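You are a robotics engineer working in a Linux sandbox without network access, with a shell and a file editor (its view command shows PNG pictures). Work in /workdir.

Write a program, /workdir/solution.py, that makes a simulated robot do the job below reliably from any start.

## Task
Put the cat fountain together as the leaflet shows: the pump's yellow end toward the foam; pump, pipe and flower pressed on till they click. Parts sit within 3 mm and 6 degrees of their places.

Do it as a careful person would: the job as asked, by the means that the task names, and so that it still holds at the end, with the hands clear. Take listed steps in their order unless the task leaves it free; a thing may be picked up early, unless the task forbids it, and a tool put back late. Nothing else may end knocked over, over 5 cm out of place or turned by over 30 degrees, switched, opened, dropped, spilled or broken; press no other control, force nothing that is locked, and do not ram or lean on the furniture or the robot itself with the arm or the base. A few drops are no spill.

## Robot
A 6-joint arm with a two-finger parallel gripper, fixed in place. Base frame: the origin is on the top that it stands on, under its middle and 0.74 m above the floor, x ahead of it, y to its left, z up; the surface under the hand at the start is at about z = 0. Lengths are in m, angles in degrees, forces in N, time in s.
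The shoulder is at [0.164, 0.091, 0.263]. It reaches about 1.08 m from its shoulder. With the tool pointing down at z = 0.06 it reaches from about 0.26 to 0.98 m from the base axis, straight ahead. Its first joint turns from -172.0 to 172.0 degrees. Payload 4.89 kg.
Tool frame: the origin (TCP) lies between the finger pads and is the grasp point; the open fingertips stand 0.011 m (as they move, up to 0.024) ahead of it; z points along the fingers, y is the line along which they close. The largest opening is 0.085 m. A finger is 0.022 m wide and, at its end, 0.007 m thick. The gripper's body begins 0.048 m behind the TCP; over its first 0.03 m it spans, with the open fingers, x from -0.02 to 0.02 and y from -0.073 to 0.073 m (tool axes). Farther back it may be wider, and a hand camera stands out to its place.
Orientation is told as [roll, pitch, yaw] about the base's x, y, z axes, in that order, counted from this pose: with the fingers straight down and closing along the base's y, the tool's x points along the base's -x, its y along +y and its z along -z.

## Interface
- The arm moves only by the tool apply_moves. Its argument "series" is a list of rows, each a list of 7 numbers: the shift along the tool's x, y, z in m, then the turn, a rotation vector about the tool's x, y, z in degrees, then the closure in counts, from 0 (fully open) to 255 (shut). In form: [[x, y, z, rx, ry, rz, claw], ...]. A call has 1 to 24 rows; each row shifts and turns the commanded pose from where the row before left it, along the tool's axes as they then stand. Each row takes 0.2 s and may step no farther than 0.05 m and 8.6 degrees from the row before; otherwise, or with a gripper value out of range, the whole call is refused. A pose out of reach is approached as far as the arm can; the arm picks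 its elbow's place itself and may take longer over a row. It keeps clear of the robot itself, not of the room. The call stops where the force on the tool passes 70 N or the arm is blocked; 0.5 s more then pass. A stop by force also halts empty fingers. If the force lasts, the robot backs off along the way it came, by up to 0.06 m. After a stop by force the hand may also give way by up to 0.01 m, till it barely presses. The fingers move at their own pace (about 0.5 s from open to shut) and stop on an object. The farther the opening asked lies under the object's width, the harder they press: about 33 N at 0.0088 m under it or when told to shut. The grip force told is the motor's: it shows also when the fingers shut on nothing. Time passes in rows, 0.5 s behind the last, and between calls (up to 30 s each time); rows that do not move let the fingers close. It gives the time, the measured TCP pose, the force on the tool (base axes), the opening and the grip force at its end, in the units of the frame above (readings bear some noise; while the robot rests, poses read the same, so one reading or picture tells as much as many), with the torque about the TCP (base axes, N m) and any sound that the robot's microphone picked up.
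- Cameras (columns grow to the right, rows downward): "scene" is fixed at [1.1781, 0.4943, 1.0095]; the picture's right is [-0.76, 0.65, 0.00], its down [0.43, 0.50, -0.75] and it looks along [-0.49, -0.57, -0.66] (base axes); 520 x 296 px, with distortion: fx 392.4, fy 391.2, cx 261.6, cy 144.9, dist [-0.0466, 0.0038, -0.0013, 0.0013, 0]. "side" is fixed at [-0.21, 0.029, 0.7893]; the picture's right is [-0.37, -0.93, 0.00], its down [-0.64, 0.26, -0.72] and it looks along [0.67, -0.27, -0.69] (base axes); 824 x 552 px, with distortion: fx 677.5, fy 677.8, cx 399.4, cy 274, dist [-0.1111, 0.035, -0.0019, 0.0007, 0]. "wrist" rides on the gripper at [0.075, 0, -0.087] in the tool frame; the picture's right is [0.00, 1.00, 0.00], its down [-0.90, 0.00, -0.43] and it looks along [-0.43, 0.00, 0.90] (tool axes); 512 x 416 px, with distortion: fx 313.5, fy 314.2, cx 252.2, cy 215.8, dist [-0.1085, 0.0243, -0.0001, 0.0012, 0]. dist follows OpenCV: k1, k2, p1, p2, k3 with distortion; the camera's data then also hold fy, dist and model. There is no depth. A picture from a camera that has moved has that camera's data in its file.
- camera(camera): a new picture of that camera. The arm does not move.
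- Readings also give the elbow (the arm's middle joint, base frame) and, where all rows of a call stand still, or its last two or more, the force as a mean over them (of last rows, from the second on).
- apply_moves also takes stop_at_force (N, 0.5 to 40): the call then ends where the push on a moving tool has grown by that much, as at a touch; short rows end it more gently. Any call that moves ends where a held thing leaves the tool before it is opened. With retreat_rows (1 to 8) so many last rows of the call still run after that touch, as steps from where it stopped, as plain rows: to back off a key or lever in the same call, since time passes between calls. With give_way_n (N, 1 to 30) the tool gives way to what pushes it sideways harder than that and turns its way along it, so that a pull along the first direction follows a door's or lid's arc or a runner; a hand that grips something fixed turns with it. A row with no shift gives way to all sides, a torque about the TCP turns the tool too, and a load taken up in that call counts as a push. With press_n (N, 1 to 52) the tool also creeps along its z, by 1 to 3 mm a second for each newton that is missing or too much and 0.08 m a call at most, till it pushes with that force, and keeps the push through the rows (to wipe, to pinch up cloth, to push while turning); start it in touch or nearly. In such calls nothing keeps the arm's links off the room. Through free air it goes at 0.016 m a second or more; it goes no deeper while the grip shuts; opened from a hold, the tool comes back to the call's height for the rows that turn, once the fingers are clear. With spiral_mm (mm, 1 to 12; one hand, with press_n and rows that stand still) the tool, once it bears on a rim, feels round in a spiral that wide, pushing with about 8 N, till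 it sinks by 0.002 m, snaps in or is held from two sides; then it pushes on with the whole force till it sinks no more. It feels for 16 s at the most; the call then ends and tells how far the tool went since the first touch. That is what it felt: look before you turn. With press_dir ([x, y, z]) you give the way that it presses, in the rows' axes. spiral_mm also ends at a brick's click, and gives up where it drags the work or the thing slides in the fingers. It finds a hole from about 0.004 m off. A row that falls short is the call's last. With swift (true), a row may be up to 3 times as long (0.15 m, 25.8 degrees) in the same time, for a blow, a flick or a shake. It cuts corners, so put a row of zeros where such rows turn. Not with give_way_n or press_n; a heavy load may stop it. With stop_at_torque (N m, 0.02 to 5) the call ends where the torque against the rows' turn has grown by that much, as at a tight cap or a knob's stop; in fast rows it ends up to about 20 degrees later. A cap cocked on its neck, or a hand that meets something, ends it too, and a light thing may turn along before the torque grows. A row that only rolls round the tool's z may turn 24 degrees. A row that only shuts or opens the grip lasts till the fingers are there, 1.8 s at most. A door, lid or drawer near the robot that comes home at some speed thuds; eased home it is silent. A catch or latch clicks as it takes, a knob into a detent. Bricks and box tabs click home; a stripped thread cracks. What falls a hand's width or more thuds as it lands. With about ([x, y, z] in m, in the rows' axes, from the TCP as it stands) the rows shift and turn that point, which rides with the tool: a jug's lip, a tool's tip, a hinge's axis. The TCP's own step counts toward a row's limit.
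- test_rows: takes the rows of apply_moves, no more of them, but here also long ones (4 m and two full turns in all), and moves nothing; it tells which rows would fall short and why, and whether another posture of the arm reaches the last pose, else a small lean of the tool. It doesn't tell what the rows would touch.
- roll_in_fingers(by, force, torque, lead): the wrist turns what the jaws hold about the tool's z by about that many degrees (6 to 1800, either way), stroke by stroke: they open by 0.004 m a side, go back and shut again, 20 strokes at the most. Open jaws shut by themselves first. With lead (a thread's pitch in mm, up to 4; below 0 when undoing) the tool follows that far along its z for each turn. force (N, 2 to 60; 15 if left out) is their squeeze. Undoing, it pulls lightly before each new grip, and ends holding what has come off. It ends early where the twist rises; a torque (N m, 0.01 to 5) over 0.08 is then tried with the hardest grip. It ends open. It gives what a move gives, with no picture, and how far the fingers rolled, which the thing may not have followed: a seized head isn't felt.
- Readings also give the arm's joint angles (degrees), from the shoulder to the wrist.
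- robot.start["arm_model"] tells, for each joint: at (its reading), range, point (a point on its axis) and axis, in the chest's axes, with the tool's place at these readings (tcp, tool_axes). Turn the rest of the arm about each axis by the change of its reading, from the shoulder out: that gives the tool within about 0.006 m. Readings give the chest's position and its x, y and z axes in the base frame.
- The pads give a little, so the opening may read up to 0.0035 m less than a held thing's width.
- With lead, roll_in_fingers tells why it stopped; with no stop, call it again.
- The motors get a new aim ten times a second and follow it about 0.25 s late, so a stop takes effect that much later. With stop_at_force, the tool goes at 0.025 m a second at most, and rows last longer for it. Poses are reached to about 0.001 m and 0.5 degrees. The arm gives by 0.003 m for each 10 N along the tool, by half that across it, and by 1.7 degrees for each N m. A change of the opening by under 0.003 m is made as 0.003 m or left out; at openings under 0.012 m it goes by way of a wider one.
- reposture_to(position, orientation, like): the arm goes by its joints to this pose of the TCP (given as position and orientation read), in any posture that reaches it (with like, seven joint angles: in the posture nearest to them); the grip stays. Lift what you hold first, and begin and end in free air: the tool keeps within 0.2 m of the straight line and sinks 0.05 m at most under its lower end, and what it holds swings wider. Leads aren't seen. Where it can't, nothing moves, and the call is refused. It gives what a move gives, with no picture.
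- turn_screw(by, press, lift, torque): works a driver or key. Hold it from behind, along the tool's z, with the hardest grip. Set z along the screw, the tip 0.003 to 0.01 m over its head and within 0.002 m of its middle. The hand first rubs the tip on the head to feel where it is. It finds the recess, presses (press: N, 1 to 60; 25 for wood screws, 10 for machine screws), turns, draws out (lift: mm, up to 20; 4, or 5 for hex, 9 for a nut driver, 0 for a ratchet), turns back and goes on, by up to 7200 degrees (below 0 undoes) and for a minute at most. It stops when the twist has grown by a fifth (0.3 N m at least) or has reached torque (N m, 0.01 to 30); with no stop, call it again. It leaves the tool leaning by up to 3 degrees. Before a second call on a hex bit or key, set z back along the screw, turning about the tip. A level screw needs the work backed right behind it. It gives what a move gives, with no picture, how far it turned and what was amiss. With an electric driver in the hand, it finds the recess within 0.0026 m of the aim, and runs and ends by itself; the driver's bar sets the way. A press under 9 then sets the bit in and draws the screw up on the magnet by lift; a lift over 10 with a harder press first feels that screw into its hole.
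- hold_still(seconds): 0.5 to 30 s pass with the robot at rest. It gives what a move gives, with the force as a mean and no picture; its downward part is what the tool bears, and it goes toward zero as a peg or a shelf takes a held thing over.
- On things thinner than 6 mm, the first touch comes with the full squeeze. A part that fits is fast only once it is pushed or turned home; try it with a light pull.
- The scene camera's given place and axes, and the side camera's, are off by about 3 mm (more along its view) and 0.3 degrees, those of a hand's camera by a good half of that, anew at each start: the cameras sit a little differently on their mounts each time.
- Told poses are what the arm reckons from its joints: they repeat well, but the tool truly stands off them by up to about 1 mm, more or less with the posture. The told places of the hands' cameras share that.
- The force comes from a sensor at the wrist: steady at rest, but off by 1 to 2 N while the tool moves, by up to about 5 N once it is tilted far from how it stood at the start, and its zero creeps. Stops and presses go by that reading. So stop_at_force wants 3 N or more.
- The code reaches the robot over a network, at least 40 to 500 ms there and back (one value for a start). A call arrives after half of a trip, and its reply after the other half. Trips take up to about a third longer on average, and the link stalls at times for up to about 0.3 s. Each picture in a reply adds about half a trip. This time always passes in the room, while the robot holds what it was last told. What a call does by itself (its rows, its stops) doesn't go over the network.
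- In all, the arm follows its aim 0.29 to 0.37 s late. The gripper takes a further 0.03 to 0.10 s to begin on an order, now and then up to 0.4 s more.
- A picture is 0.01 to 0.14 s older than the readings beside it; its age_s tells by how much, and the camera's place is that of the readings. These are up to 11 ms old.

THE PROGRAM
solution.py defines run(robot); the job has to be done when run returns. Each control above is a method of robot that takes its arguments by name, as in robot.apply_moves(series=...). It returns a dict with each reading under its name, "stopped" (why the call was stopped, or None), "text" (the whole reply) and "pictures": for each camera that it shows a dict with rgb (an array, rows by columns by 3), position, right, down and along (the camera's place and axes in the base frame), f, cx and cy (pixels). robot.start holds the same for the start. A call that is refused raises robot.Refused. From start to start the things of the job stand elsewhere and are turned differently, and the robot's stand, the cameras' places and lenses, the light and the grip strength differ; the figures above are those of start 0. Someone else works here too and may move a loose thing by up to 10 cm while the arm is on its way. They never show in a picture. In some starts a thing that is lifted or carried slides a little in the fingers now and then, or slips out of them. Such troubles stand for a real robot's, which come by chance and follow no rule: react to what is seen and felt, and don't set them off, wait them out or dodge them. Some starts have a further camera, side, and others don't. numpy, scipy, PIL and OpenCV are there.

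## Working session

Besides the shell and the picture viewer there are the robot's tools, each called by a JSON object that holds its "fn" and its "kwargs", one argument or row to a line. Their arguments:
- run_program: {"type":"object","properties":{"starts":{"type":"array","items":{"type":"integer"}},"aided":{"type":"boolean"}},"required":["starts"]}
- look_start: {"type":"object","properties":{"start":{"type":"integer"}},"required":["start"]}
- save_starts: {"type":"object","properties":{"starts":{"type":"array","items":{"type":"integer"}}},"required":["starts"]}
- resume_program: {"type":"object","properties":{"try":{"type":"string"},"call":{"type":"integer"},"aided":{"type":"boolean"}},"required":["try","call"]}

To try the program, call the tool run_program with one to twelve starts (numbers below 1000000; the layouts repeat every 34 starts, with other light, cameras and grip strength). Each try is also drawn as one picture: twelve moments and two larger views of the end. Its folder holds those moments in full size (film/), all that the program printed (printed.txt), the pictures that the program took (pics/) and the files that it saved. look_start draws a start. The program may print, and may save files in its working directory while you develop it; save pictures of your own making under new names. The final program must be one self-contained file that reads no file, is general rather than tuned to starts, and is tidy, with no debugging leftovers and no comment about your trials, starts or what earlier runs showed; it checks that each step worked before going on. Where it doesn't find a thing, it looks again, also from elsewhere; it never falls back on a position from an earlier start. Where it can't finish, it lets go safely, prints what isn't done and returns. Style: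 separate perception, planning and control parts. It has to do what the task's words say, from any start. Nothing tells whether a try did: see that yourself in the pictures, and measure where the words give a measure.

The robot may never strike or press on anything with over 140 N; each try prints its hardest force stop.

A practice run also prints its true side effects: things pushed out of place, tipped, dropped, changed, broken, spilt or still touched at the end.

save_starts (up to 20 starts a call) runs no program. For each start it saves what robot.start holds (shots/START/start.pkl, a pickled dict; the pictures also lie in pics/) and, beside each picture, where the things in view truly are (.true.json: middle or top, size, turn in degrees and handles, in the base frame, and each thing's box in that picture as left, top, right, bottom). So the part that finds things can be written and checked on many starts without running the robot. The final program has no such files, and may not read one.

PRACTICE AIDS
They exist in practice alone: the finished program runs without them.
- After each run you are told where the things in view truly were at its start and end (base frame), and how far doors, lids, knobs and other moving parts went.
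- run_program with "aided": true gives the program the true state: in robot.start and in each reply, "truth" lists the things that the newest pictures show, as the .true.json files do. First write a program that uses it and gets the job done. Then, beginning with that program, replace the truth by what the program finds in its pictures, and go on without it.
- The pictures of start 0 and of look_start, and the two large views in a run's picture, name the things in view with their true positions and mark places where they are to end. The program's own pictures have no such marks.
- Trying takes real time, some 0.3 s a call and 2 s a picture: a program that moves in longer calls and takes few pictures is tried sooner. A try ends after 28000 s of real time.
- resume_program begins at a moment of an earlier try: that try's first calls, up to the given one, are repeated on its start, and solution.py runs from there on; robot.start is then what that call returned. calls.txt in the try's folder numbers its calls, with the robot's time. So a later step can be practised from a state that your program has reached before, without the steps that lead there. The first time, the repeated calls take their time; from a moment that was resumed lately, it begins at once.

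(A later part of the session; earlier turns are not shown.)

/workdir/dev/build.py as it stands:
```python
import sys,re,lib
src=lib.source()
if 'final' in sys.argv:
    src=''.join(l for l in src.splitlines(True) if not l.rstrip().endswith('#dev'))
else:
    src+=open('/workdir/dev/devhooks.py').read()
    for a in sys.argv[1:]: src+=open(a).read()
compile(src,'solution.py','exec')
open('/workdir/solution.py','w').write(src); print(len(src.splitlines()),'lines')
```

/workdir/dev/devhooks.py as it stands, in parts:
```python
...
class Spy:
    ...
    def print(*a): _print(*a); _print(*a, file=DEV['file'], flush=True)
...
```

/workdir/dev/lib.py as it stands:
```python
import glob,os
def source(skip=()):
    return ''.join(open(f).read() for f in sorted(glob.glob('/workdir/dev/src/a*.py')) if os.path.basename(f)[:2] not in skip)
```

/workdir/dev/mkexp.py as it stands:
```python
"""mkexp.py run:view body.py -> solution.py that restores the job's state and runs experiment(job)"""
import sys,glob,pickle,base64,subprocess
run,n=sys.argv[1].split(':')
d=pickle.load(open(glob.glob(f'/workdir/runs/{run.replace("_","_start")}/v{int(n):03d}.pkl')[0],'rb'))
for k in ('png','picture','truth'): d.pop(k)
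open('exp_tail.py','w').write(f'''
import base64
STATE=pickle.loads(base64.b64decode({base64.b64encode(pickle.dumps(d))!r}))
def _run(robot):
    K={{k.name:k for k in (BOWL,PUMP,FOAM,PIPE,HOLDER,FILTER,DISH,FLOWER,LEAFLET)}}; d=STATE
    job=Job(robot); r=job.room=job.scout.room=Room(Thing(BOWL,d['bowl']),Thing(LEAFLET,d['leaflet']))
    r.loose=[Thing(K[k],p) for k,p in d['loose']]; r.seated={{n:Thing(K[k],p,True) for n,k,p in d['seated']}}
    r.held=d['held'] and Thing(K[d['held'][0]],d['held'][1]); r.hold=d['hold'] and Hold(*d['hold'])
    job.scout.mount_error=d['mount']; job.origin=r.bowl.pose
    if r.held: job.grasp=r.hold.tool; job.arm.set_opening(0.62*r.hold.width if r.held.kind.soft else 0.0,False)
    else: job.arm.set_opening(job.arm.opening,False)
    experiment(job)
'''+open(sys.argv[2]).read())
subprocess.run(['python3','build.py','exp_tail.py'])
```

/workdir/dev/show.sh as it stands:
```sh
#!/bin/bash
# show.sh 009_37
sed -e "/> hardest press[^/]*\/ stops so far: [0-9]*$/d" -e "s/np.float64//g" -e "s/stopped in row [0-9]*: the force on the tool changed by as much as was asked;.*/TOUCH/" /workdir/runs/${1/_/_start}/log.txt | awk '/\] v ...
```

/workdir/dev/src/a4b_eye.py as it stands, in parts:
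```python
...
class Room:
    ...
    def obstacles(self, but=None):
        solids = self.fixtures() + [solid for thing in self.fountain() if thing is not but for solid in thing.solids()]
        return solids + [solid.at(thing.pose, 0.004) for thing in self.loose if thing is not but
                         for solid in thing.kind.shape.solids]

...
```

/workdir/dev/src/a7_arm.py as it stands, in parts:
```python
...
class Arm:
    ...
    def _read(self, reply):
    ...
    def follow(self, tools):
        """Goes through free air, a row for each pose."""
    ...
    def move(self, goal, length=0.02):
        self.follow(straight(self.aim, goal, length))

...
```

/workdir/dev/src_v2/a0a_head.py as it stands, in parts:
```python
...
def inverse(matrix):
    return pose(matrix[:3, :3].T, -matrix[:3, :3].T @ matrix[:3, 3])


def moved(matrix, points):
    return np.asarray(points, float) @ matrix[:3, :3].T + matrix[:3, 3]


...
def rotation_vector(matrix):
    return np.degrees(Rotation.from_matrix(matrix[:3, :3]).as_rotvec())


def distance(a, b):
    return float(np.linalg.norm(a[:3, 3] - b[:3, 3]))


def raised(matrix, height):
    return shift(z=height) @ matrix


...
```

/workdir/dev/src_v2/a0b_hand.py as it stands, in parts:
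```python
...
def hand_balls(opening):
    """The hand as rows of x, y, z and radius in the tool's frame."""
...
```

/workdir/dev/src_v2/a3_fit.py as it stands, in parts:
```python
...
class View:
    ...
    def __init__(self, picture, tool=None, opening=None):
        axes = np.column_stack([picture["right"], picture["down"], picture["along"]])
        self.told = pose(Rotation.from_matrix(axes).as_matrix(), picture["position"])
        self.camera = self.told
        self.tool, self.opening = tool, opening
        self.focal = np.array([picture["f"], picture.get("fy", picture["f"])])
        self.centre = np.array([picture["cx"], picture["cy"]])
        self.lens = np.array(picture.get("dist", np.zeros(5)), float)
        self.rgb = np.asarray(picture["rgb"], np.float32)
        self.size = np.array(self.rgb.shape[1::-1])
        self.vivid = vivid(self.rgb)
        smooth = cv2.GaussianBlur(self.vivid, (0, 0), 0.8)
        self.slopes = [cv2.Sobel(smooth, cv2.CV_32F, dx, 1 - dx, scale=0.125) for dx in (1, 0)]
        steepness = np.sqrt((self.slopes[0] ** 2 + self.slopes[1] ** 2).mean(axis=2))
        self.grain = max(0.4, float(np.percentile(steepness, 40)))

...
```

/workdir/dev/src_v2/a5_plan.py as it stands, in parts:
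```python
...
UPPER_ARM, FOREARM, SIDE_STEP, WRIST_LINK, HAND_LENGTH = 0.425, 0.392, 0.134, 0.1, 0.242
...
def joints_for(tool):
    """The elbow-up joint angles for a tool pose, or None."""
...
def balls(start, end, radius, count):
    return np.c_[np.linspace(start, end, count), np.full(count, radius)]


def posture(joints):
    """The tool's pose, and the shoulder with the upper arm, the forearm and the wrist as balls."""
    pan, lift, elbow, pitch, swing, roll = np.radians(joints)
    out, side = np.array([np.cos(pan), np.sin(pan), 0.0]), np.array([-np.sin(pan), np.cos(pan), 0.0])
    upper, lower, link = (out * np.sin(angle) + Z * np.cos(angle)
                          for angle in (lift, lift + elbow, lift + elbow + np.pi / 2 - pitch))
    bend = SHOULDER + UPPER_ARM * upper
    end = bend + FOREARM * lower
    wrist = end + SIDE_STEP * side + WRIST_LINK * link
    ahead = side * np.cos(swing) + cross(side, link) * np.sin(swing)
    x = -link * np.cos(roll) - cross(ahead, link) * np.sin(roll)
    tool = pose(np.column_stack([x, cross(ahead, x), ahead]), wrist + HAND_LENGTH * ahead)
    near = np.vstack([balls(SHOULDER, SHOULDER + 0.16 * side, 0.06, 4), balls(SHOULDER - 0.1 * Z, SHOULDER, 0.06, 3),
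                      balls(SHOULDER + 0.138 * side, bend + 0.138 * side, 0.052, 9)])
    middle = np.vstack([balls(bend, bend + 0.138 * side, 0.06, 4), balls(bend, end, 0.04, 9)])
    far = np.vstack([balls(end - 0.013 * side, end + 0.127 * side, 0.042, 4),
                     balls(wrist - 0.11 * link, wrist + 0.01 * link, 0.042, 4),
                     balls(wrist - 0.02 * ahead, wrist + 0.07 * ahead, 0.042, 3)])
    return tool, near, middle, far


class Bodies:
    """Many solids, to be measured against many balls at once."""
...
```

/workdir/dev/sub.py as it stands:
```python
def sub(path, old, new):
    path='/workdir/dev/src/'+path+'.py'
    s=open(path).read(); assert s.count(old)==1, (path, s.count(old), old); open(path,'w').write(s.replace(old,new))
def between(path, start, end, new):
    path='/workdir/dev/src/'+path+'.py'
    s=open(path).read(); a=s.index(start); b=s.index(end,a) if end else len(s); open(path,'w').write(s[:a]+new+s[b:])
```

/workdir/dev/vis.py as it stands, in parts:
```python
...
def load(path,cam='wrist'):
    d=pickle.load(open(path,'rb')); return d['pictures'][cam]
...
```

View /workdir/dev/a.png

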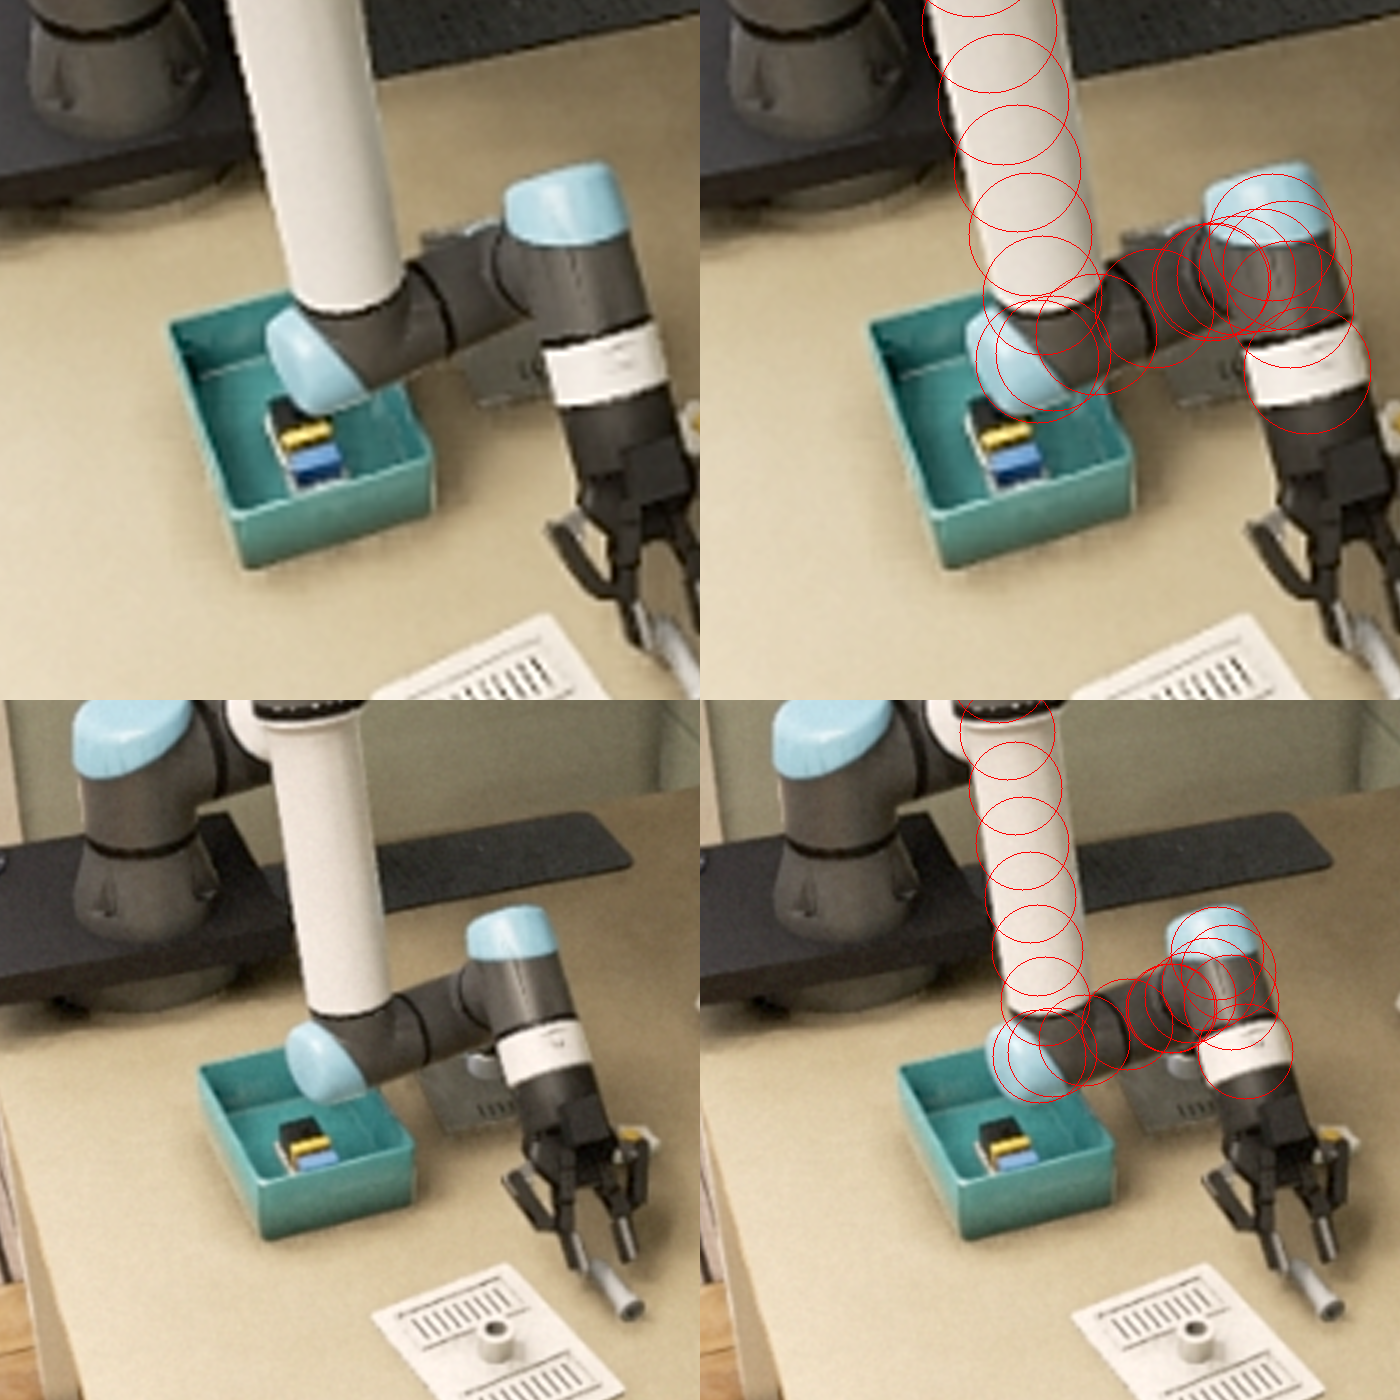

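```bash
cd /workdir/dev && tail -2 ../runs/015_start45/calls.txt; ls ../runs/015_start45/v*.pkl | tail -1; cat > exp3.py <<'E'
def experiment(job):
    arm, room = job.arm, job.room
    others = Bodies(room.obstacles())
    def config(pan, phi, z, tiltdeg, swing=90):
        lift = np.degrees(np.arccos((z - 0.2631 + FOREARM*np.cos(np.radians(phi)))/UPPER_ARM))
        return np.array([pan, lift, 180-phi-lift, 180-phi+tiltdeg, swing, 0.0])
    def gap(j):
        t, near, mid, far = posture(j)
        hb = hand_balls(0.05)
        return min(others.gap(np.vstack([mid, far]))-0.05, others.gap(np.c_[moved(t, hb[:, :3]), hb[:, 3]]))
    def go(j):
        j0 = joints_for(arm.aim)
        tools = [posture(x)[0] for x in np.linspace(j0, j, 2+int(np.abs(j-j0).max()/2.0))[1:]]
        arm.follow(tools)
    arm.move(raised(arm.aim, 0.1))
    for phi, td in ((10, 75), (35, 75), (55, 70), (10, 55), (30, 55)):
        pan = max(range(-75, -5, 3), key=lambda p: min(gap(config(p, phi, z, td)) for z in (0.07, 0.15, 0.25)))
        print('case', phi, td, pan, gap(config(pan, phi, 0.07, td)))
        go(config(pan, phi, 0.27, td)); go(config(pan, phi, 0.125, td))
        for z in np.arange(0.12, 0.03, -0.003):
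            goal = posture(config(pan, phi, z, td))[0]
            if goal[2, 3] < 0.035: print('hand low'); break
            step = inverse(arm.aim) @ goal
            r = job.arm.robot.apply_moves(series=[[*map(float, step[:3, 3]), *map(float, rotation_vector(step)), arm.claw]])
            arm._read(r); arm.aim = goal
            if 'leant' in r['text'] or r['stopped'] or distance(arm.tool, goal) > 0.004:
                t, near, mid, far = posture(joints_for(arm.tool))
                print('hit at', round(z, 3), mid[-1], far[:, 2].min(), [l for l in r['text'].split('\n') if 'leant' in l or 'stopped' in l]); arm.aim = arm.tool
                break
        go(config(pan, phi, 0.27, td))
E
n=$(ls ../runs/015_start45/v*.pkl | tail -1 | sed 's/.*v0*\([0-9]*\).pkl/\1/'); python3 mkexp.py 015_45:$n exp3.py
```

```text
199 312.8 s camera
200 314.6 s apply_moves
../runs/015_start45/v056.pkl
2071 lines
```

{"fn": "resume_program", "kwargs": {
  "try": "015_start45",
  "call": 200,
  "aided": true
}}

```text
start 45: the program ran to its end; ended at 479 s after 98 calls; force stops 0; side effects: none; picture: runs/017_start45/film.png
truly, at the start (base frame, m): fountain bowl middle [0.612, -0.243, 0.035], turned 90.0 degrees; foam strainer middle [0.71, -0.466, 0.014], turned 132.0 degrees; filter holder middle [0.396, -0.144, 0.015], turned 93.0 degrees; carbon filter middle [0.414, -0.402, 0.008], turned 43.0 degrees; carbon filter middle [0.183, -0.363, 0.008], turned 175.0 degrees; drinking dish middle [0.906, -0.507, 0.017], turned 87.0 degrees; fountain pump middle [0.77, -0.28, 0.02], turned 176.0 degrees; riser pipe middle [0.301, -0.478, 0.011], turned -23.0 degrees; flower spout middle [0.298, -0.354, 0.014], turned -129.0 degrees; long oak board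 middle [-0.02, -0.42, 0.008], turned 179.0 degrees
truly, at the end (base frame, m): fountain bowl middle [0.613, -0.243, 0.035], turned 90.0 degrees; foam strainer middle [0.612, -0.202, 0.02], turned 91.0 degrees; filter holder middle [0.612, -0.243, 0.063], turned 90.0 degrees; carbon filter middle [0.612, -0.189, 0.06], turned 91.0 degrees; carbon filter middle [0.612, -0.299, 0.06], turned -89.0 degrees; drinking dish middle [0.613, -0.243, 0.081], turned 90.0 degrees; fountain pump middle [0.613, -0.243, 0.026], turned 91.0 degrees; riser pipe middle [0.613, -0.243, 0.076], turned 165.0 degrees; flower spout middle [0.613, -0.243, 0.118], turned -90.0 degrees
case 10 75 -63 0.02259481092837097
hit at 0.069 [ 0.26 -0.4   0.07  0.04] 0.05948198686168012 ['the forearm leant on something, up to 21 N']
case 35 75 -6 -0.029003773523671943
hit at 0.066 [ 0.69 -0.07  0.07  0.04] 0.058124661682431245 ['the forearm leant on something, up to 22 N']
case 55 70 -6 -0.01794756512797111
hit at 0.063 [ 0.8  -0.08  0.07  0.04] 0.056064734539274505 ['the forearm leant on something, up to 20 N']
case 10 55 -6 -0.008499333575880126
hand low
case 30 55 -6 -0.025077422901036185
hand low
```

```bash
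cd /workdir/dev && python3 - <<'E'
from sub import *
sub('a5_plan',"""    middle = np.vstack([balls(bend, bend + 0.138 * side, 0.06, 4), balls(bend, end, 0.04, 9)])
""","""    middle = np.vstack([balls(bend, bend + 0.138 * side, 0.06, 4),
                        balls(bend + 0.015 * side, end + 0.015 * side, 0.076, 9)])
""")
E
python3 build.py; python3 vw.py 015_47 1.5 47 51 54 56
```

```text
2030 lines
```

View /workdir/dev/a.png

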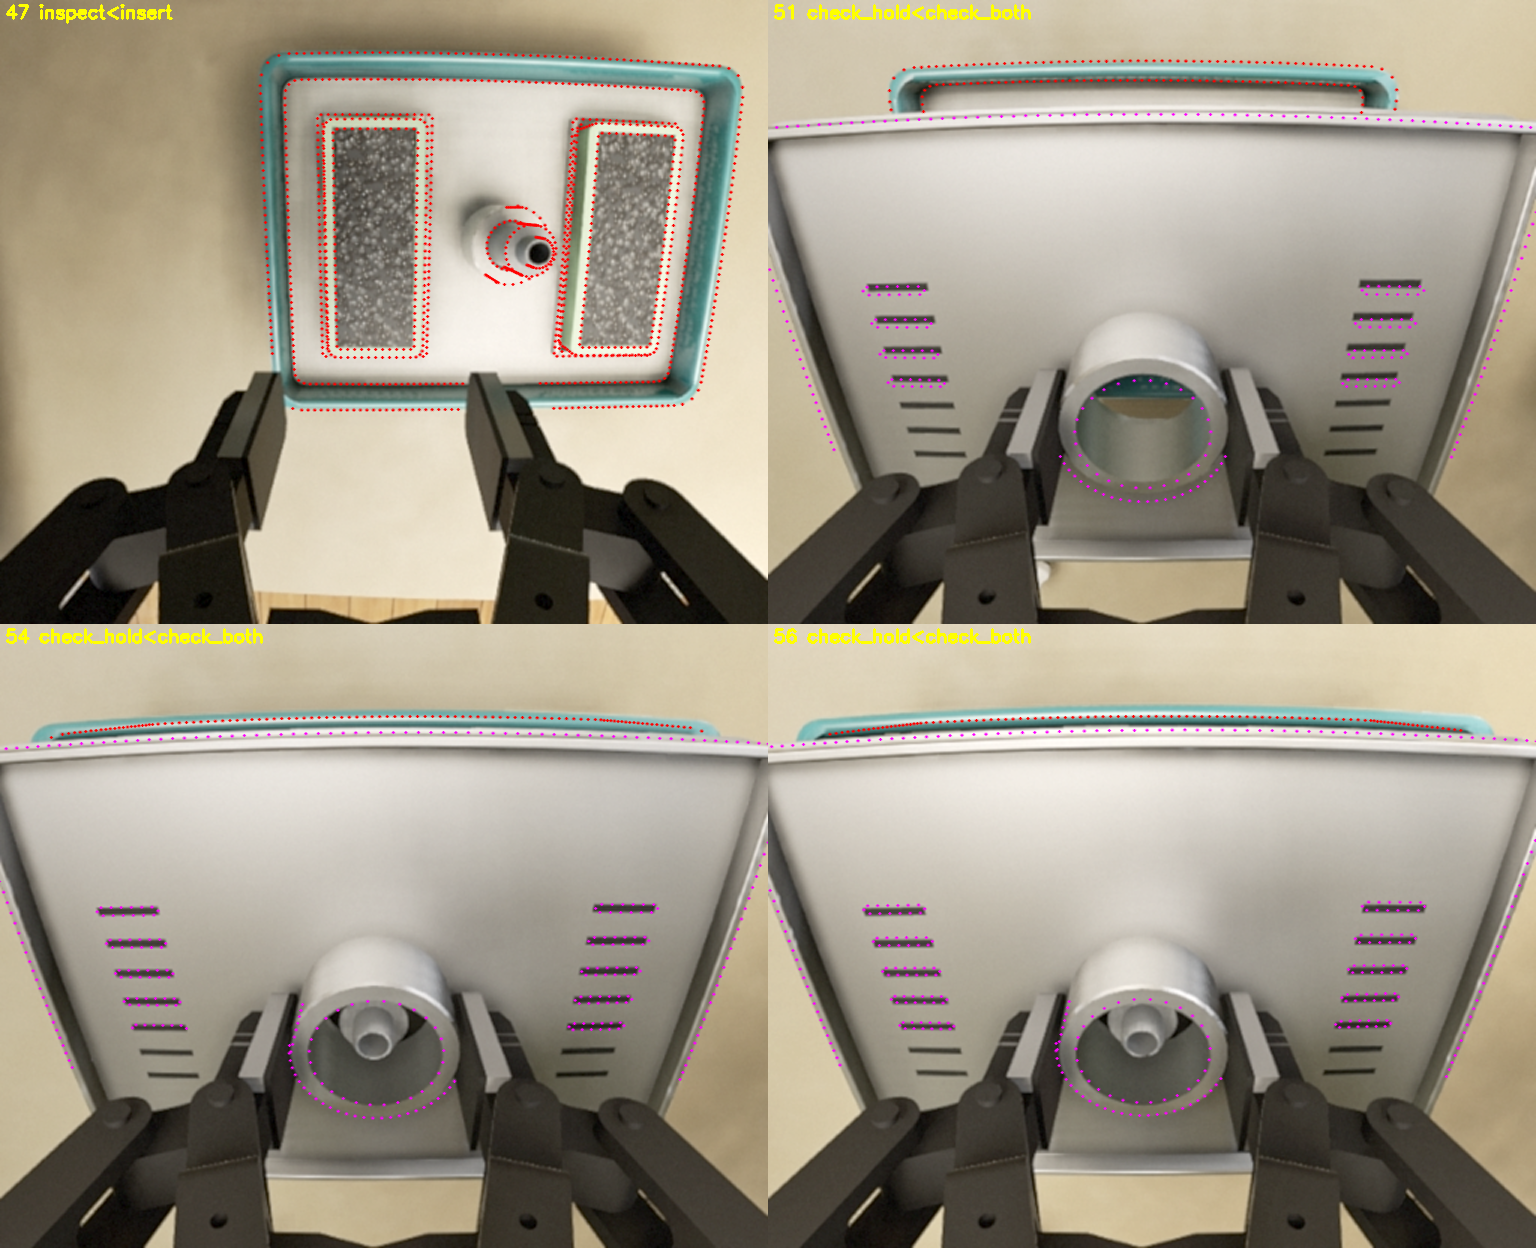

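```bash
cd /workdir/dev && ./show.sh 015_47 | awk '/PLAN dish/{f=1;n=0} f&&n++<18' | grep -E "PLAN|fountain|held|touch" | cut -c1-150; cat > t_settle.py <<'E'
from vw import *
np.set_printoptions(suppress=True,precision=2)
for run in sys.argv[1:]:
    rows=[]
    for f in sorted(glob.glob(f'/workdir/runs/{run.replace("_","_start")}/v*.pkl')):
        d=pickle.load(open(f,'rb')); p=d['picture']
        rows.append((int(f[-7:-4]),p.get('age_s'),np.array(p['position']),moved(d['tool'],(0.075,0,-0.0878)),d['tool']))
    loc=np.array([moved(inverse(r[4]),r[2]) for r in rows])*1e3; med=np.median(loc,0); e=np.linalg.norm(loc-med,axis=1)
    print(run,med,'age',np.percentile([r[1] or 0 for r in rows],[0,50,100]),'move',np.percentile(e,[50,90,100]),[(r[0],r[1],round(x,1)) for r,x in zip(rows,e) if x>0.8][:20])
E
python3 t_settle.py 015_34 015_35 015_44 015_45 015_46 015_47 015_48; sed -n 1,80p src/a3_fit.py
```

```text
[279] PLAN dish True 0.09 0.01 0.0
v50 [295] held dish fast [-0.06  0.05 -0.24] [0.06 0.1  0.01] [0.66 0.66 0.66 0.69 0.7 ]
v51 [298] held dish slid-sag [0.72 0.21 1.54] [-0.01  0.48 -0.38] [0.69 0.69 0.69 0.76 0.76]
[299] fountain [-0.63  3.51  0.09  0.  ] 0.69 132 -1.7,3.0,0
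v52 [301] held dish fast [-0.2   0.14 -0.2 ] [-0.01  0.04 -0.  ] [0.77 0.76 0.77 0.77 0.77]
[301] fountain [-0.  0. -0.  0.] 0.0 0 -1.7,3.0,0
[307] touch dish [0.3  0.72 8.88] [ 0.01 -0.19 -0.19] [ 0.2 -0.4 -0.9] True
[308] touch dish [0.24 0.82 8.68] [ 0.01 -0.09 -0.19] [ 0.5 -0.5 -1.4] True
v53 [308] held dish slid-swung [-0.2   0.54 -0.1 ] [-0.13  1.66 -0.  ] [0.73 0.77 0.73 0.76 0.78]
v54 [310] held dish fast [-0.   -0.24  0.03] [-0.02 -0.02 -0.02] [0.77 0.77 0.77 0.77 0.77]
[310] fountain [ 0.21  1.65 -0.28  0.  ] 0.58 96 -1.5,4.7,0
[313] touch dish [-0.6   0.68  9.35] [0.12 0.07 0.21] [ 0.  -0.4 -1.3] True
[389] PLAN dish True 0.09 0.1 0.0
v83 [401] held dish fast [-0.29  0.23 -0.24] [ 0.02  0.02 -0.12] [0.67 0.67 0.67 0.7  0.7 ]
v84 [404] held dish fast [-0.02  0.12 -0.14] [0.15 0.07 0.04] [0.74 0.74 0.74 0.76 0.76]
[404] fountain [-0.86  3.85  0.2  -0.03] 0.63 132 -1.9,3.1,0
v85 [406] held dish fast [-0.08  0.19 -0.24] [0.14 0.07 0.04] [0.74 0.74 0.74 0.77 0.77]
[406] fountain [-0.07  1.31  0.4   0.  ] 0.84 65 -2.0,4.4,1
[412] touch dish [1.   0.83 7.87] [ 0.33 -0.14  0.07] [ 0.  -0.1 -1.6] True
[413] touch dish [0.78 0.44 7.67] [ 0.33 -0.14  0.07] [ 0.4 -0.5 -1.8] True
v86 [413] held dish slid-swung [-0.38  0.39 -0.36] [0.12 2.   0.03] [0.69 0.76 0.68 0.75 0.77]
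v87 [415] held dish fast [ 0.19 -0.1  -0.09] [ 0.11 -0.08  0.02] [0.77 0.77 0.77 0.77 0.77]
[415] fountain [-0.28  0.03  1.1   0.  ] 0.59 100 -2.2,3.1,2
[418] touch dish [0.57 0.04 8.6 ] [ 0.08 -0.33 -0.05] [ 0.2 -0.5 -1.9] True
[502] PLAN dish True 0.09 0.14 0.0
v117 [514] held dish fast [-0.28  0.11 -0.1 ] [-0.    0.04  0.23] [0.67 0.67 0.67 0.69 0.69]
v118 [516] held dish fast [ 0.08  0.24 -0.25] [0.   0.17 0.33] [0.73 0.73 0.73 0.74 0.74]
[516] fountain [-0.45  3.79  0.13 -0.02] 0.63 132 -1.8,2.9,0
v119 [519] held dish fast [ 0.1   0.42 -0.23] [-0.01  0.16  0.35] [0.74 0.74 0.74 0.75 0.75]
[519] fountain [-0.41  0.09  1.39  0.  ] 0.68 81 -2.2,3.0,2
[524] touch dish [0.53 0.05 8.17] [0.27 0.01 0.02] [ 0.3 -0.6 -1.4] True
[526] touch dish [0.34 0.17 7.87] [0.27 0.01 0.02] [ 0.3 -0.7 -1.2] True
v120 [526] held dish slid-swung [-0.43  0.29 -0.34] [0.1  2.05 0.33] [0.68 0.76 0.68 0.75 0.77]
v121 [528] held dish fast [ 0.07 -0.09 -0.02] [ 0.06 -0.12  0.07] [0.77 0.77 0.77 0.77 0.78]
[528] fountain [-0.42 -0.12 -0.19 -0.  ] 0.57 103 -2.7,2.8,2
[530] touch dish [-0.24  0.43  8.33] [0.2  0.14 0.18] [ 0.6 -0.6 -2. ] True
[604] PLAN dish True 0.09 0.12 0.0
v150 [616] held dish fast [-0.14  0.27 -0.24] [-0.02  0.09  0.07] [0.66 0.67 0.66 0.69 0.69]
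v151 [619] held dish fast [-0.07  0.3  -0.23] [-0.03  0.1   0.03] [0.73 0.73 0.73 0.75 0.75]
[619] fountain [-0.47  3.87  0.21 -0.03] 0.63 132 -1.9,2.9,1
v152 [621] held dish fast [ 0.16  0.31 -0.12] [-0.    0.04  0.04] [0.74 0.75 0.74 0.76 0.76]
[621] fountain [ 0.02  0.49  0.4  -0.  ] 0.76 86 -1.9,3.4,1
[627] touch dish [0.05 0.08 7.47] [-0.08 -0.1  -0.27] [ 0.6 -0.4 -1.5] True
[628] touch dish [0.06 0.18 7.47] [-0.08 -0.1  -0.27] [ 0.5 -0.6 -1.9] True
v153 [628] held dish fast [-0.06  0.27 -0.31] [-0.06  0.41 -0.  ] [0.73 0.75 0.71 0.78 0.79]
v154 [629] held dish slid-swung [-0.16  0.3  -0.51] [0.06 1.66 0.15] [0.69 0.74 0.69 0.77 0.78]
[631] fountain [-0.09  1.06  0.28  0.  ] 0.78 50 -2.0,4.5,1
[633] touch dish [ 0.42 -0.42  8.26] [-0.1  -0.26  0.12] [-0.3 -0.2 -1.7] True
[708] PLAN dish True 0.09 0.13 0.0
v183 [720] held dish fast [-0.09  0.13 -0.19] [ 0.04  0.05 -0.11] [0.68 0.68 0.68 0.7  0.71]
v184 [723] held dish fast [-0.35  0.05 -0.18] [ 0.03  0.02 -0.06] [0.71 0.72 0.71 0.75 0.75]
[723] fountain [-0.07  4.17  0.15 -0.01] 0.69 134 -1.6,3.5,0
v185 [725] held dish fast [-0.15  0.23 -0.14] [ 0.05  0.   -0.06] [0.74 0.75 0.74 0.77 0.77]
[725] fountain [0.05 0.42 0.36 0.  ] 0.79 98 -1.6,3.9,1
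[731] touch dish [0.55 0.23 7.96] [-0.05  0.15 -0.12] [ 0.8 -0.2 -2.1] True
[732] touch dish [0.46 0.34 7.86] [-0.05  0.15 -0.12] [ 0.5 -0.3 -2.4] True
v186 [732] held dish slid-swung [-0.34  0.12 -0.39] [0.2  1.6  0.01] [0.72 0.76 0.72 0.78 0.79]
v187 [734] held dish fast [ 0.21  0.09 -0.27] [0.11 0.01 0.08] [0.76 0.76 0.76 0.77 0.77]
[734] fountain [-0.98 -1.15  0.46  0.  ] 0.61 104 -2.5,2.7,1
[736] touch dish [0.36 0.05 8.6 ] [-0.06 -0.21  0.07] [ 1.  -0.1 -1.6] True
015_34 [ 75.2    0.04 -87.8 ] age [0.01 0.03 0.05] move [0.51 0.84 1.35] [(15, 0.023, np.float64(0.9)), (19, 0.018, np.float64(0.9)), (34, 0.046, np.float64(1.0)), (43, 0.026, np.float64(1.1)), (47, 0.039, np.float64(1.1)), (50, 0.043, np.float64(0.8)), (67, 0.039, np.float64(1.0)), (70, 0.03, np.float64(1.0)), (82, 0.045, np.float64(1.0)), (93, 0.04, np.float64(1.3)), (100, 0.024, np.float64(0.9)), (106, 0.024, np.float64(0.9)), (110, 0.044, np.float64(0.9))]
015_35 [ 74.96  -0.   -87.8 ] age [0.01 0.04 0.05] move [0.38 0.59 1.1 ] [(23, 0.032, np.float64(1.1)), (24, 0.028, np.float64(0.9))]
015_44 [ 75.21  -0.03 -87.86] age [0.07 0.09 0.1 ] move [0.44 0.72 0.97] [(23, 0.086, np.float64(0.9)), (39, 0.074, np.float64(1.0))]
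015_45 [ 75.27   0.15 -87.91] age [0.02 0.04 0.06] move [0.33 0.54 0.76] []
015_46 [ 75.     0.16 -87.95] age [0.08 0.1  0.11] move [0.42 0.68 1.32] [(3, 0.097, np.float64(0.9)), (4, 0.112, np.float64(1.3)), (27, 0.102, np.float64(0.9)), (41, 0.108, np.float64(1.0)), (45, 0.106, np.float64(1.1)), (64, 0.091, np.float64(0.8))]
015_47 [ 74.83   0.13 -87.95] age [0.09 0.1  0.12] move [0.27 0.55 1.14] [(2, 0.101, np.float64(1.1)), (23, 0.087, np.float64(1.1)), (32, 0.111, np.float64(0.8)), (38, 0.112, np.float64(0.9)), (43, 0.094, np.float64(0.8)), (199, 0.096, np.float64(0.8))]
015_48 [ 75.24   0.1  -87.84] age [0.02 0.03 0.05] move [0.41 0.79 1.21] [(22, 0.023, np.float64(0.9)), (25, 0.05, np.float64(1.2)), (28, 0.045, np.float64(0.8)), (34, 0.026, np.float64(0.8)), (53, 0.029, np.float64(0.9)), (55, 0.052, np.float64(1.2)), (56, 0.053, np.float64(1.1))]
# ======================================================================================
# Perception: pictures and edge fitting
# ======================================================================================

def ramp(values, start, end):
    return np.clip((values - start) / (end - start), 0.0, 1.0)


def surroundings(channel):
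    """The median over a wide patch round each pixel."""
    coarse = ndimage.median_filter(channel[4::8, 4::8], 13, mode="reflect")
    return cv2.resize(coarse, channel.shape[::-1])


def colour_maps(rgb):
    """How well each pixel fits each colour, judged against the beige of the table."""
    logs = np.log(rgb + 6)
    red, blue, light = logs[..., 0] - logs[..., 1], logs[..., 2] - logs[..., 1], logs[..., 1]
    table = (red > 0) & (red < 0.22) & (blue > -0.42) & (blue < -0.11) & (light > 3.8)
    usual = [np.median(channel[table]) for channel in (red, blue, light)] if table.mean() > 0.05 else (0.09, -0.24, 5.0)
    red, blue, light = red - usual[0], blue - usual[1], light - usual[2]
    red_around, blue_around = surroundings(red), surroundings(blue)
    neutral = ramp(red, -0.3, -0.2) * ramp(light, -1.5, -1.0)
    glaring = ramp(blue, 0.08, 0.14) * ramp(light, 0.35, 0.05)  # black plastic that mirrors a lamp
    return [ramp(red, -0.14, -0.3) * ramp(blue, 0.5, 0.38),
            ramp(blue, 0.28, 0.42) * ramp(red, -0.1, -0.2),
            ramp(blue, -0.06, -0.15) * ramp(blue - 0.5 * light, -0.12, -0.3) * ramp(red + 0.15 * blue, 0.2, 0.1),
            ramp(red, -0.03, -0.1) * ramp(blue, 0.2, 0.1) * ramp(red, -0.4, -0.3),
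            np.maximum(ramp(light, -0.2, -0.6), glaring) * ramp(red, -0.4, -0.25),
            ramp(blue, 0.03, 0.1) * neutral,
            ramp(blue - blue_around, 0.03, 0.08) * neutral,
            ramp(np.hypot(red - red_around, blue - blue_around), 0.12, 0.06)
            * ramp(np.hypot(red_around, 0.5 * blue_around), 0.16, 0.11)]


def vivid(rgb):
    """The picture with its hues made stronger, so that grey stands out on beige."""
    logs = np.log(cv2.GaussianBlur(rgb, (0, 0), 0.7) + 20)
    return rgb + 200 * (logs - logs.mean(axis=2, keepdims=True))


class View:
    """A picture and its camera. The hand camera's also knows where the hand was."""

    def __init__(self, picture, tool=None, opening=None):
        axes = np.column_stack([picture["right"], picture["down"], picture["along"]])
        self.told = pose(Rotation.from_matrix(axes).as_matrix(), picture["position"])
        self.camera = self.told
        self.tool, self.opening = tool, opening
        self.focal = np.array([picture["f"], picture.get("fy", picture["f"])])
        self.centre = np.array([picture["cx"], picture["cy"]])
        self.lens = np.array(picture.get("dist", np.zeros(5)), float)
        self.rgb = np.asarray(picture["rgb"], np.float32)
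        self.size = np.array(self.rgb.shape[1::-1])
        self.vivid = vivid(self.rgb)
        smooth = cv2.GaussianBlur(self.vivid, (0, 0), 0.8)
        self.slopes = [cv2.Sobel(smooth, cv2.CV_32F, dx, 1 - dx, scale=0.125) for dx in (1, 0)]
        steepness = np.sqrt((self.slopes[0] ** 2 + self.slopes[1] ** 2).mean(axis=2))
        self.grain = max(0.4, float(np.percentile(steepness, 40)))

    @cached_property
    def colours(self):
        return colour_maps(cv2.GaussianBlur(self.rgb, (0, 0), 0.7))

    def blockers(self, solids=()):
        """These solids of the room, and the hand if the camera rides on it, in the camera's frame."""
        to_camera = inverse(self.camera)
        hand = [] if self.tool is None else [solid.at(self.tool) for solid in hand_solids(self.opening)]
        return [solid.at(to_camera) for solid in hand + list(solids)]

    def pixels(self, points):
        """Where points given in the camera's frame show."""
        flat = np.clip(points[..., :2] / np.maximum(points[..., 2:], 1e-6), -1.5, 1.5)
        x, y = flat[..., 0], flat[..., 1]
        k1, k2, p1, p2, k3 = self.lens
        r2 = x * x + y * y
        gain = 1 + r2 * (k1 + r2 * (k2 + r2 * k3))
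        bent = np.stack([x * gain + 2 * p1 * x * y + p2 * (r2 + 2 * x * x),
                         y * gain + p1 * (r2 + 2 * y * y) + 2 * p2 * x * y], axis=-1)
        return self.centre + self.focal * bent
```

```bash
cd /workdir/dev && cat crop.py | head -30; python3 crop.py 6 60,20,200,90 015_47:51 015_47:51b 015_47:84 015_47:84b  015_47:54 015_47:54b; sed -n 80,181p src/a3_fit.py
```

```text
import sys; A=sys.argv; sys.argv=['x']
exec(open('/workdir/dev/vw.py').read().split("if __name__")[0])
f=float(A[1]); box=tuple(map(int,A[2].split(','))); ims=[]
for a in A[3:]:
    run,n=a.split(':'); bare=n.endswith('b'); n=int(n.rstrip('b'))
    v,r,d=loadv(run,n); im=overlay(v,r,[] if bare else r.fountain()+r.loose+([r.held] if r.held else []),f,box)
    cv2.putText(im,f"{run} {n} {d['label']}"[:34],(5,18),0,.55,(255,255,0),2); ims.append(im)
save('a',grid(ims,max(1,int(1600/ims[0].shape[1]))))
        return self.centre + self.focal * bent

    def project(self, points):
        return self.pixels(moved(inverse(self.camera), points))

    def contains(self, pixels, margin=2):
        return ((pixels >= margin) & (pixels <= self.size - 1 - margin)).all(axis=-1)


def lookup(image, pixels):
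    return cv2.remap(image, pixels.astype(np.float32), None, cv2.INTER_LINEAR, borderMode=cv2.BORDER_REPLICATE)


# A shape in a view: place(x) is its pose in the camera's frame for the unknowns x,
# and the blockers are solids in that frame which may stand in the way.
Sight = namedtuple("Sight", "view shape place blockers")
Fit = namedtuple("Fit", "x score count")


class EdgeScan:
    """Edge strength across every visible sample, and how the unknowns would move it."""

    STEP = 0.5

    def __init__(self, sights, x, sigma, reach):
        self.offsets = np.arange(-reach, reach + 0.01, self.STEP)
        scans = [self._scan(sight, x, sigma) for sight in sights]
        self.strength, self.slope, self.weight = (np.concatenate(column) for column in zip(*scans))
        before, middle, after = self.strength[:, :-2], self.strength[:, 1:-1], self.strength[:, 2:]
        self.peaks = np.where((middle > before) & (middle >= after), middle, 0.0)
        bend = np.minimum(before - 2 * middle + after, -1e-9)
        self.peak_at = self.offsets[1:-1] + self.STEP * np.clip(0.5 * (before - after) / bend, -0.5, 0.5)

    def _scan(self, sight, x, sigma):
        view, place = sight.view, sight.place(x)
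        index, points = sight.shape.visible(place, sight.blockers)
        pixels = view.pixels(moved(place, points))
        inside = view.contains(pixels)
        samples, points, pixels = sight.shape.samples[index[inside]], points[inside], pixels[inside]
        if not len(points):
            return np.zeros((0, len(self.offsets))), np.zeros((0, len(x))), np.zeros(0)
        along = unit(view.pixels(moved(place, points + 1e-4 * samples[:, 3:6])) - pixels)
        across = np.c_[-along[:, 1], along[:, 0]]
        slope = np.column_stack([
            ((view.pixels(moved(sight.place(x + 0.01 * step), points)) - pixels) * across).sum(axis=1) / 0.01
            for step in np.diag(sigma)])
        line = pixels[:, None] + self.offsets[None, :, None] * across[:, None]
        gx, gy = (sum(lookup(image, line + side * along[:, None]) for side in (-1.0, 0.0, 1.0)) / 3
                  for image in view.slopes)
        normal = gx * across[:, :1, None] + gy * across[:, 1:, None]
        tangent = gx * along[:, :1, None] + gy * along[:, 1:, None]
        steep = np.sqrt(np.maximum(0.0, (normal ** 2 - 2 * tangent ** 2).mean(axis=2)))
        steep[normal.sum(axis=2) * samples[:, 13:14] > 0] *= 0.25
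        steep = np.maximum(0.0, steep - view.grain)
        return steep / (steep + 2.0 + 2 * view.grain), slope, samples[:, 14]

    def guesses(self, start, keep=6):
        """The best of many trial steps (in units of sigma), spread over the prior."""
        trials = start + np.random.default_rng(0).uniform(-2, 2, (2500, len(start)))
        some = np.linspace(0, len(self.weight) - 1, min(400, len(self.weight))).astype(int)
        width = self.offsets[-1] / 8 / self.STEP
        broad = ndimage.gaussian_filter1d(ndimage.maximum_filter1d(self.strength[some], int(width) + 1), width / 2)
        at = np.rint((trials @ self.slope[some].T - self.offsets[0]) / self.STEP).astype(int)
        within = (at >= 0) & (at < len(self.offsets))
        scores = (broad[np.arange(len(some)), np.clip(at, 0, len(self.offsets) - 1)] * within) @ self.weight[some]
        return trials[np.argsort(-scores)[:keep]]

    def _match(self, step, width):
        miss = self.peak_at - (self.slope @ step)[:, None]
        merit = self.peaks * np.exp(-0.5 * (miss / width) ** 2)
        rows, best = np.arange(len(merit)), merit.argmax(axis=1)
        return miss[rows, best], merit[rows, best] * self.weight

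    def settle(self, step, prior, widths, slack):
        """Robust least squares from a first step; gives the step and its score."""
        for width in widths:
            miss, merit = self._match(step, width * slack)
            merit = 0.3 * merit / slack ** 2
            stiffness = self.slope.T @ (self.slope * merit[:, None]) + np.eye(len(step))
            step = step + np.linalg.solve(stiffness, self.slope.T @ (merit * miss) + prior - step)
        return step, self._match(step, 0.8 * slack)[1].sum() / self.weight.sum()


def fit_edges(sights, sigma, reach=16.0, slack=1.0):
    """The unknowns x, expected within sigma of zero, that best lay the shapes on the pictures.

    Edges are sought up to reach pixels away, and may miss the shapes by about slack pixels.
    """
    sigma, x = np.asarray(sigma, float), np.zeros(len(sigma))
    for stage, span in enumerate((reach, 5.0 * slack, 3.0 * slack)):
        scan = EdgeScan(sights, x, sigma, span)
        if len(scan.weight) < 12:
            return Fit(0 * x, 0.0, 0)
        prior, steps, widths = -x / sigma, [0 * x], (1.5, 1.0, 0.8, 0.7, 0.7)
        if stage == 0 and reach > 5 * slack:
            steps, widths = steps + list(scan.guesses(prior)), (3.0, 2.5, 2.0) + widths
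        results = [scan.settle(step, prior, widths, slack) for step in steps]
        step, score = max(results, key=lambda result: result[1] - 0.002 * ((result[0] - prior) ** 2).sum())
        x = x + step * sigma
    return Fit(x, score, len(scan.weight))
```

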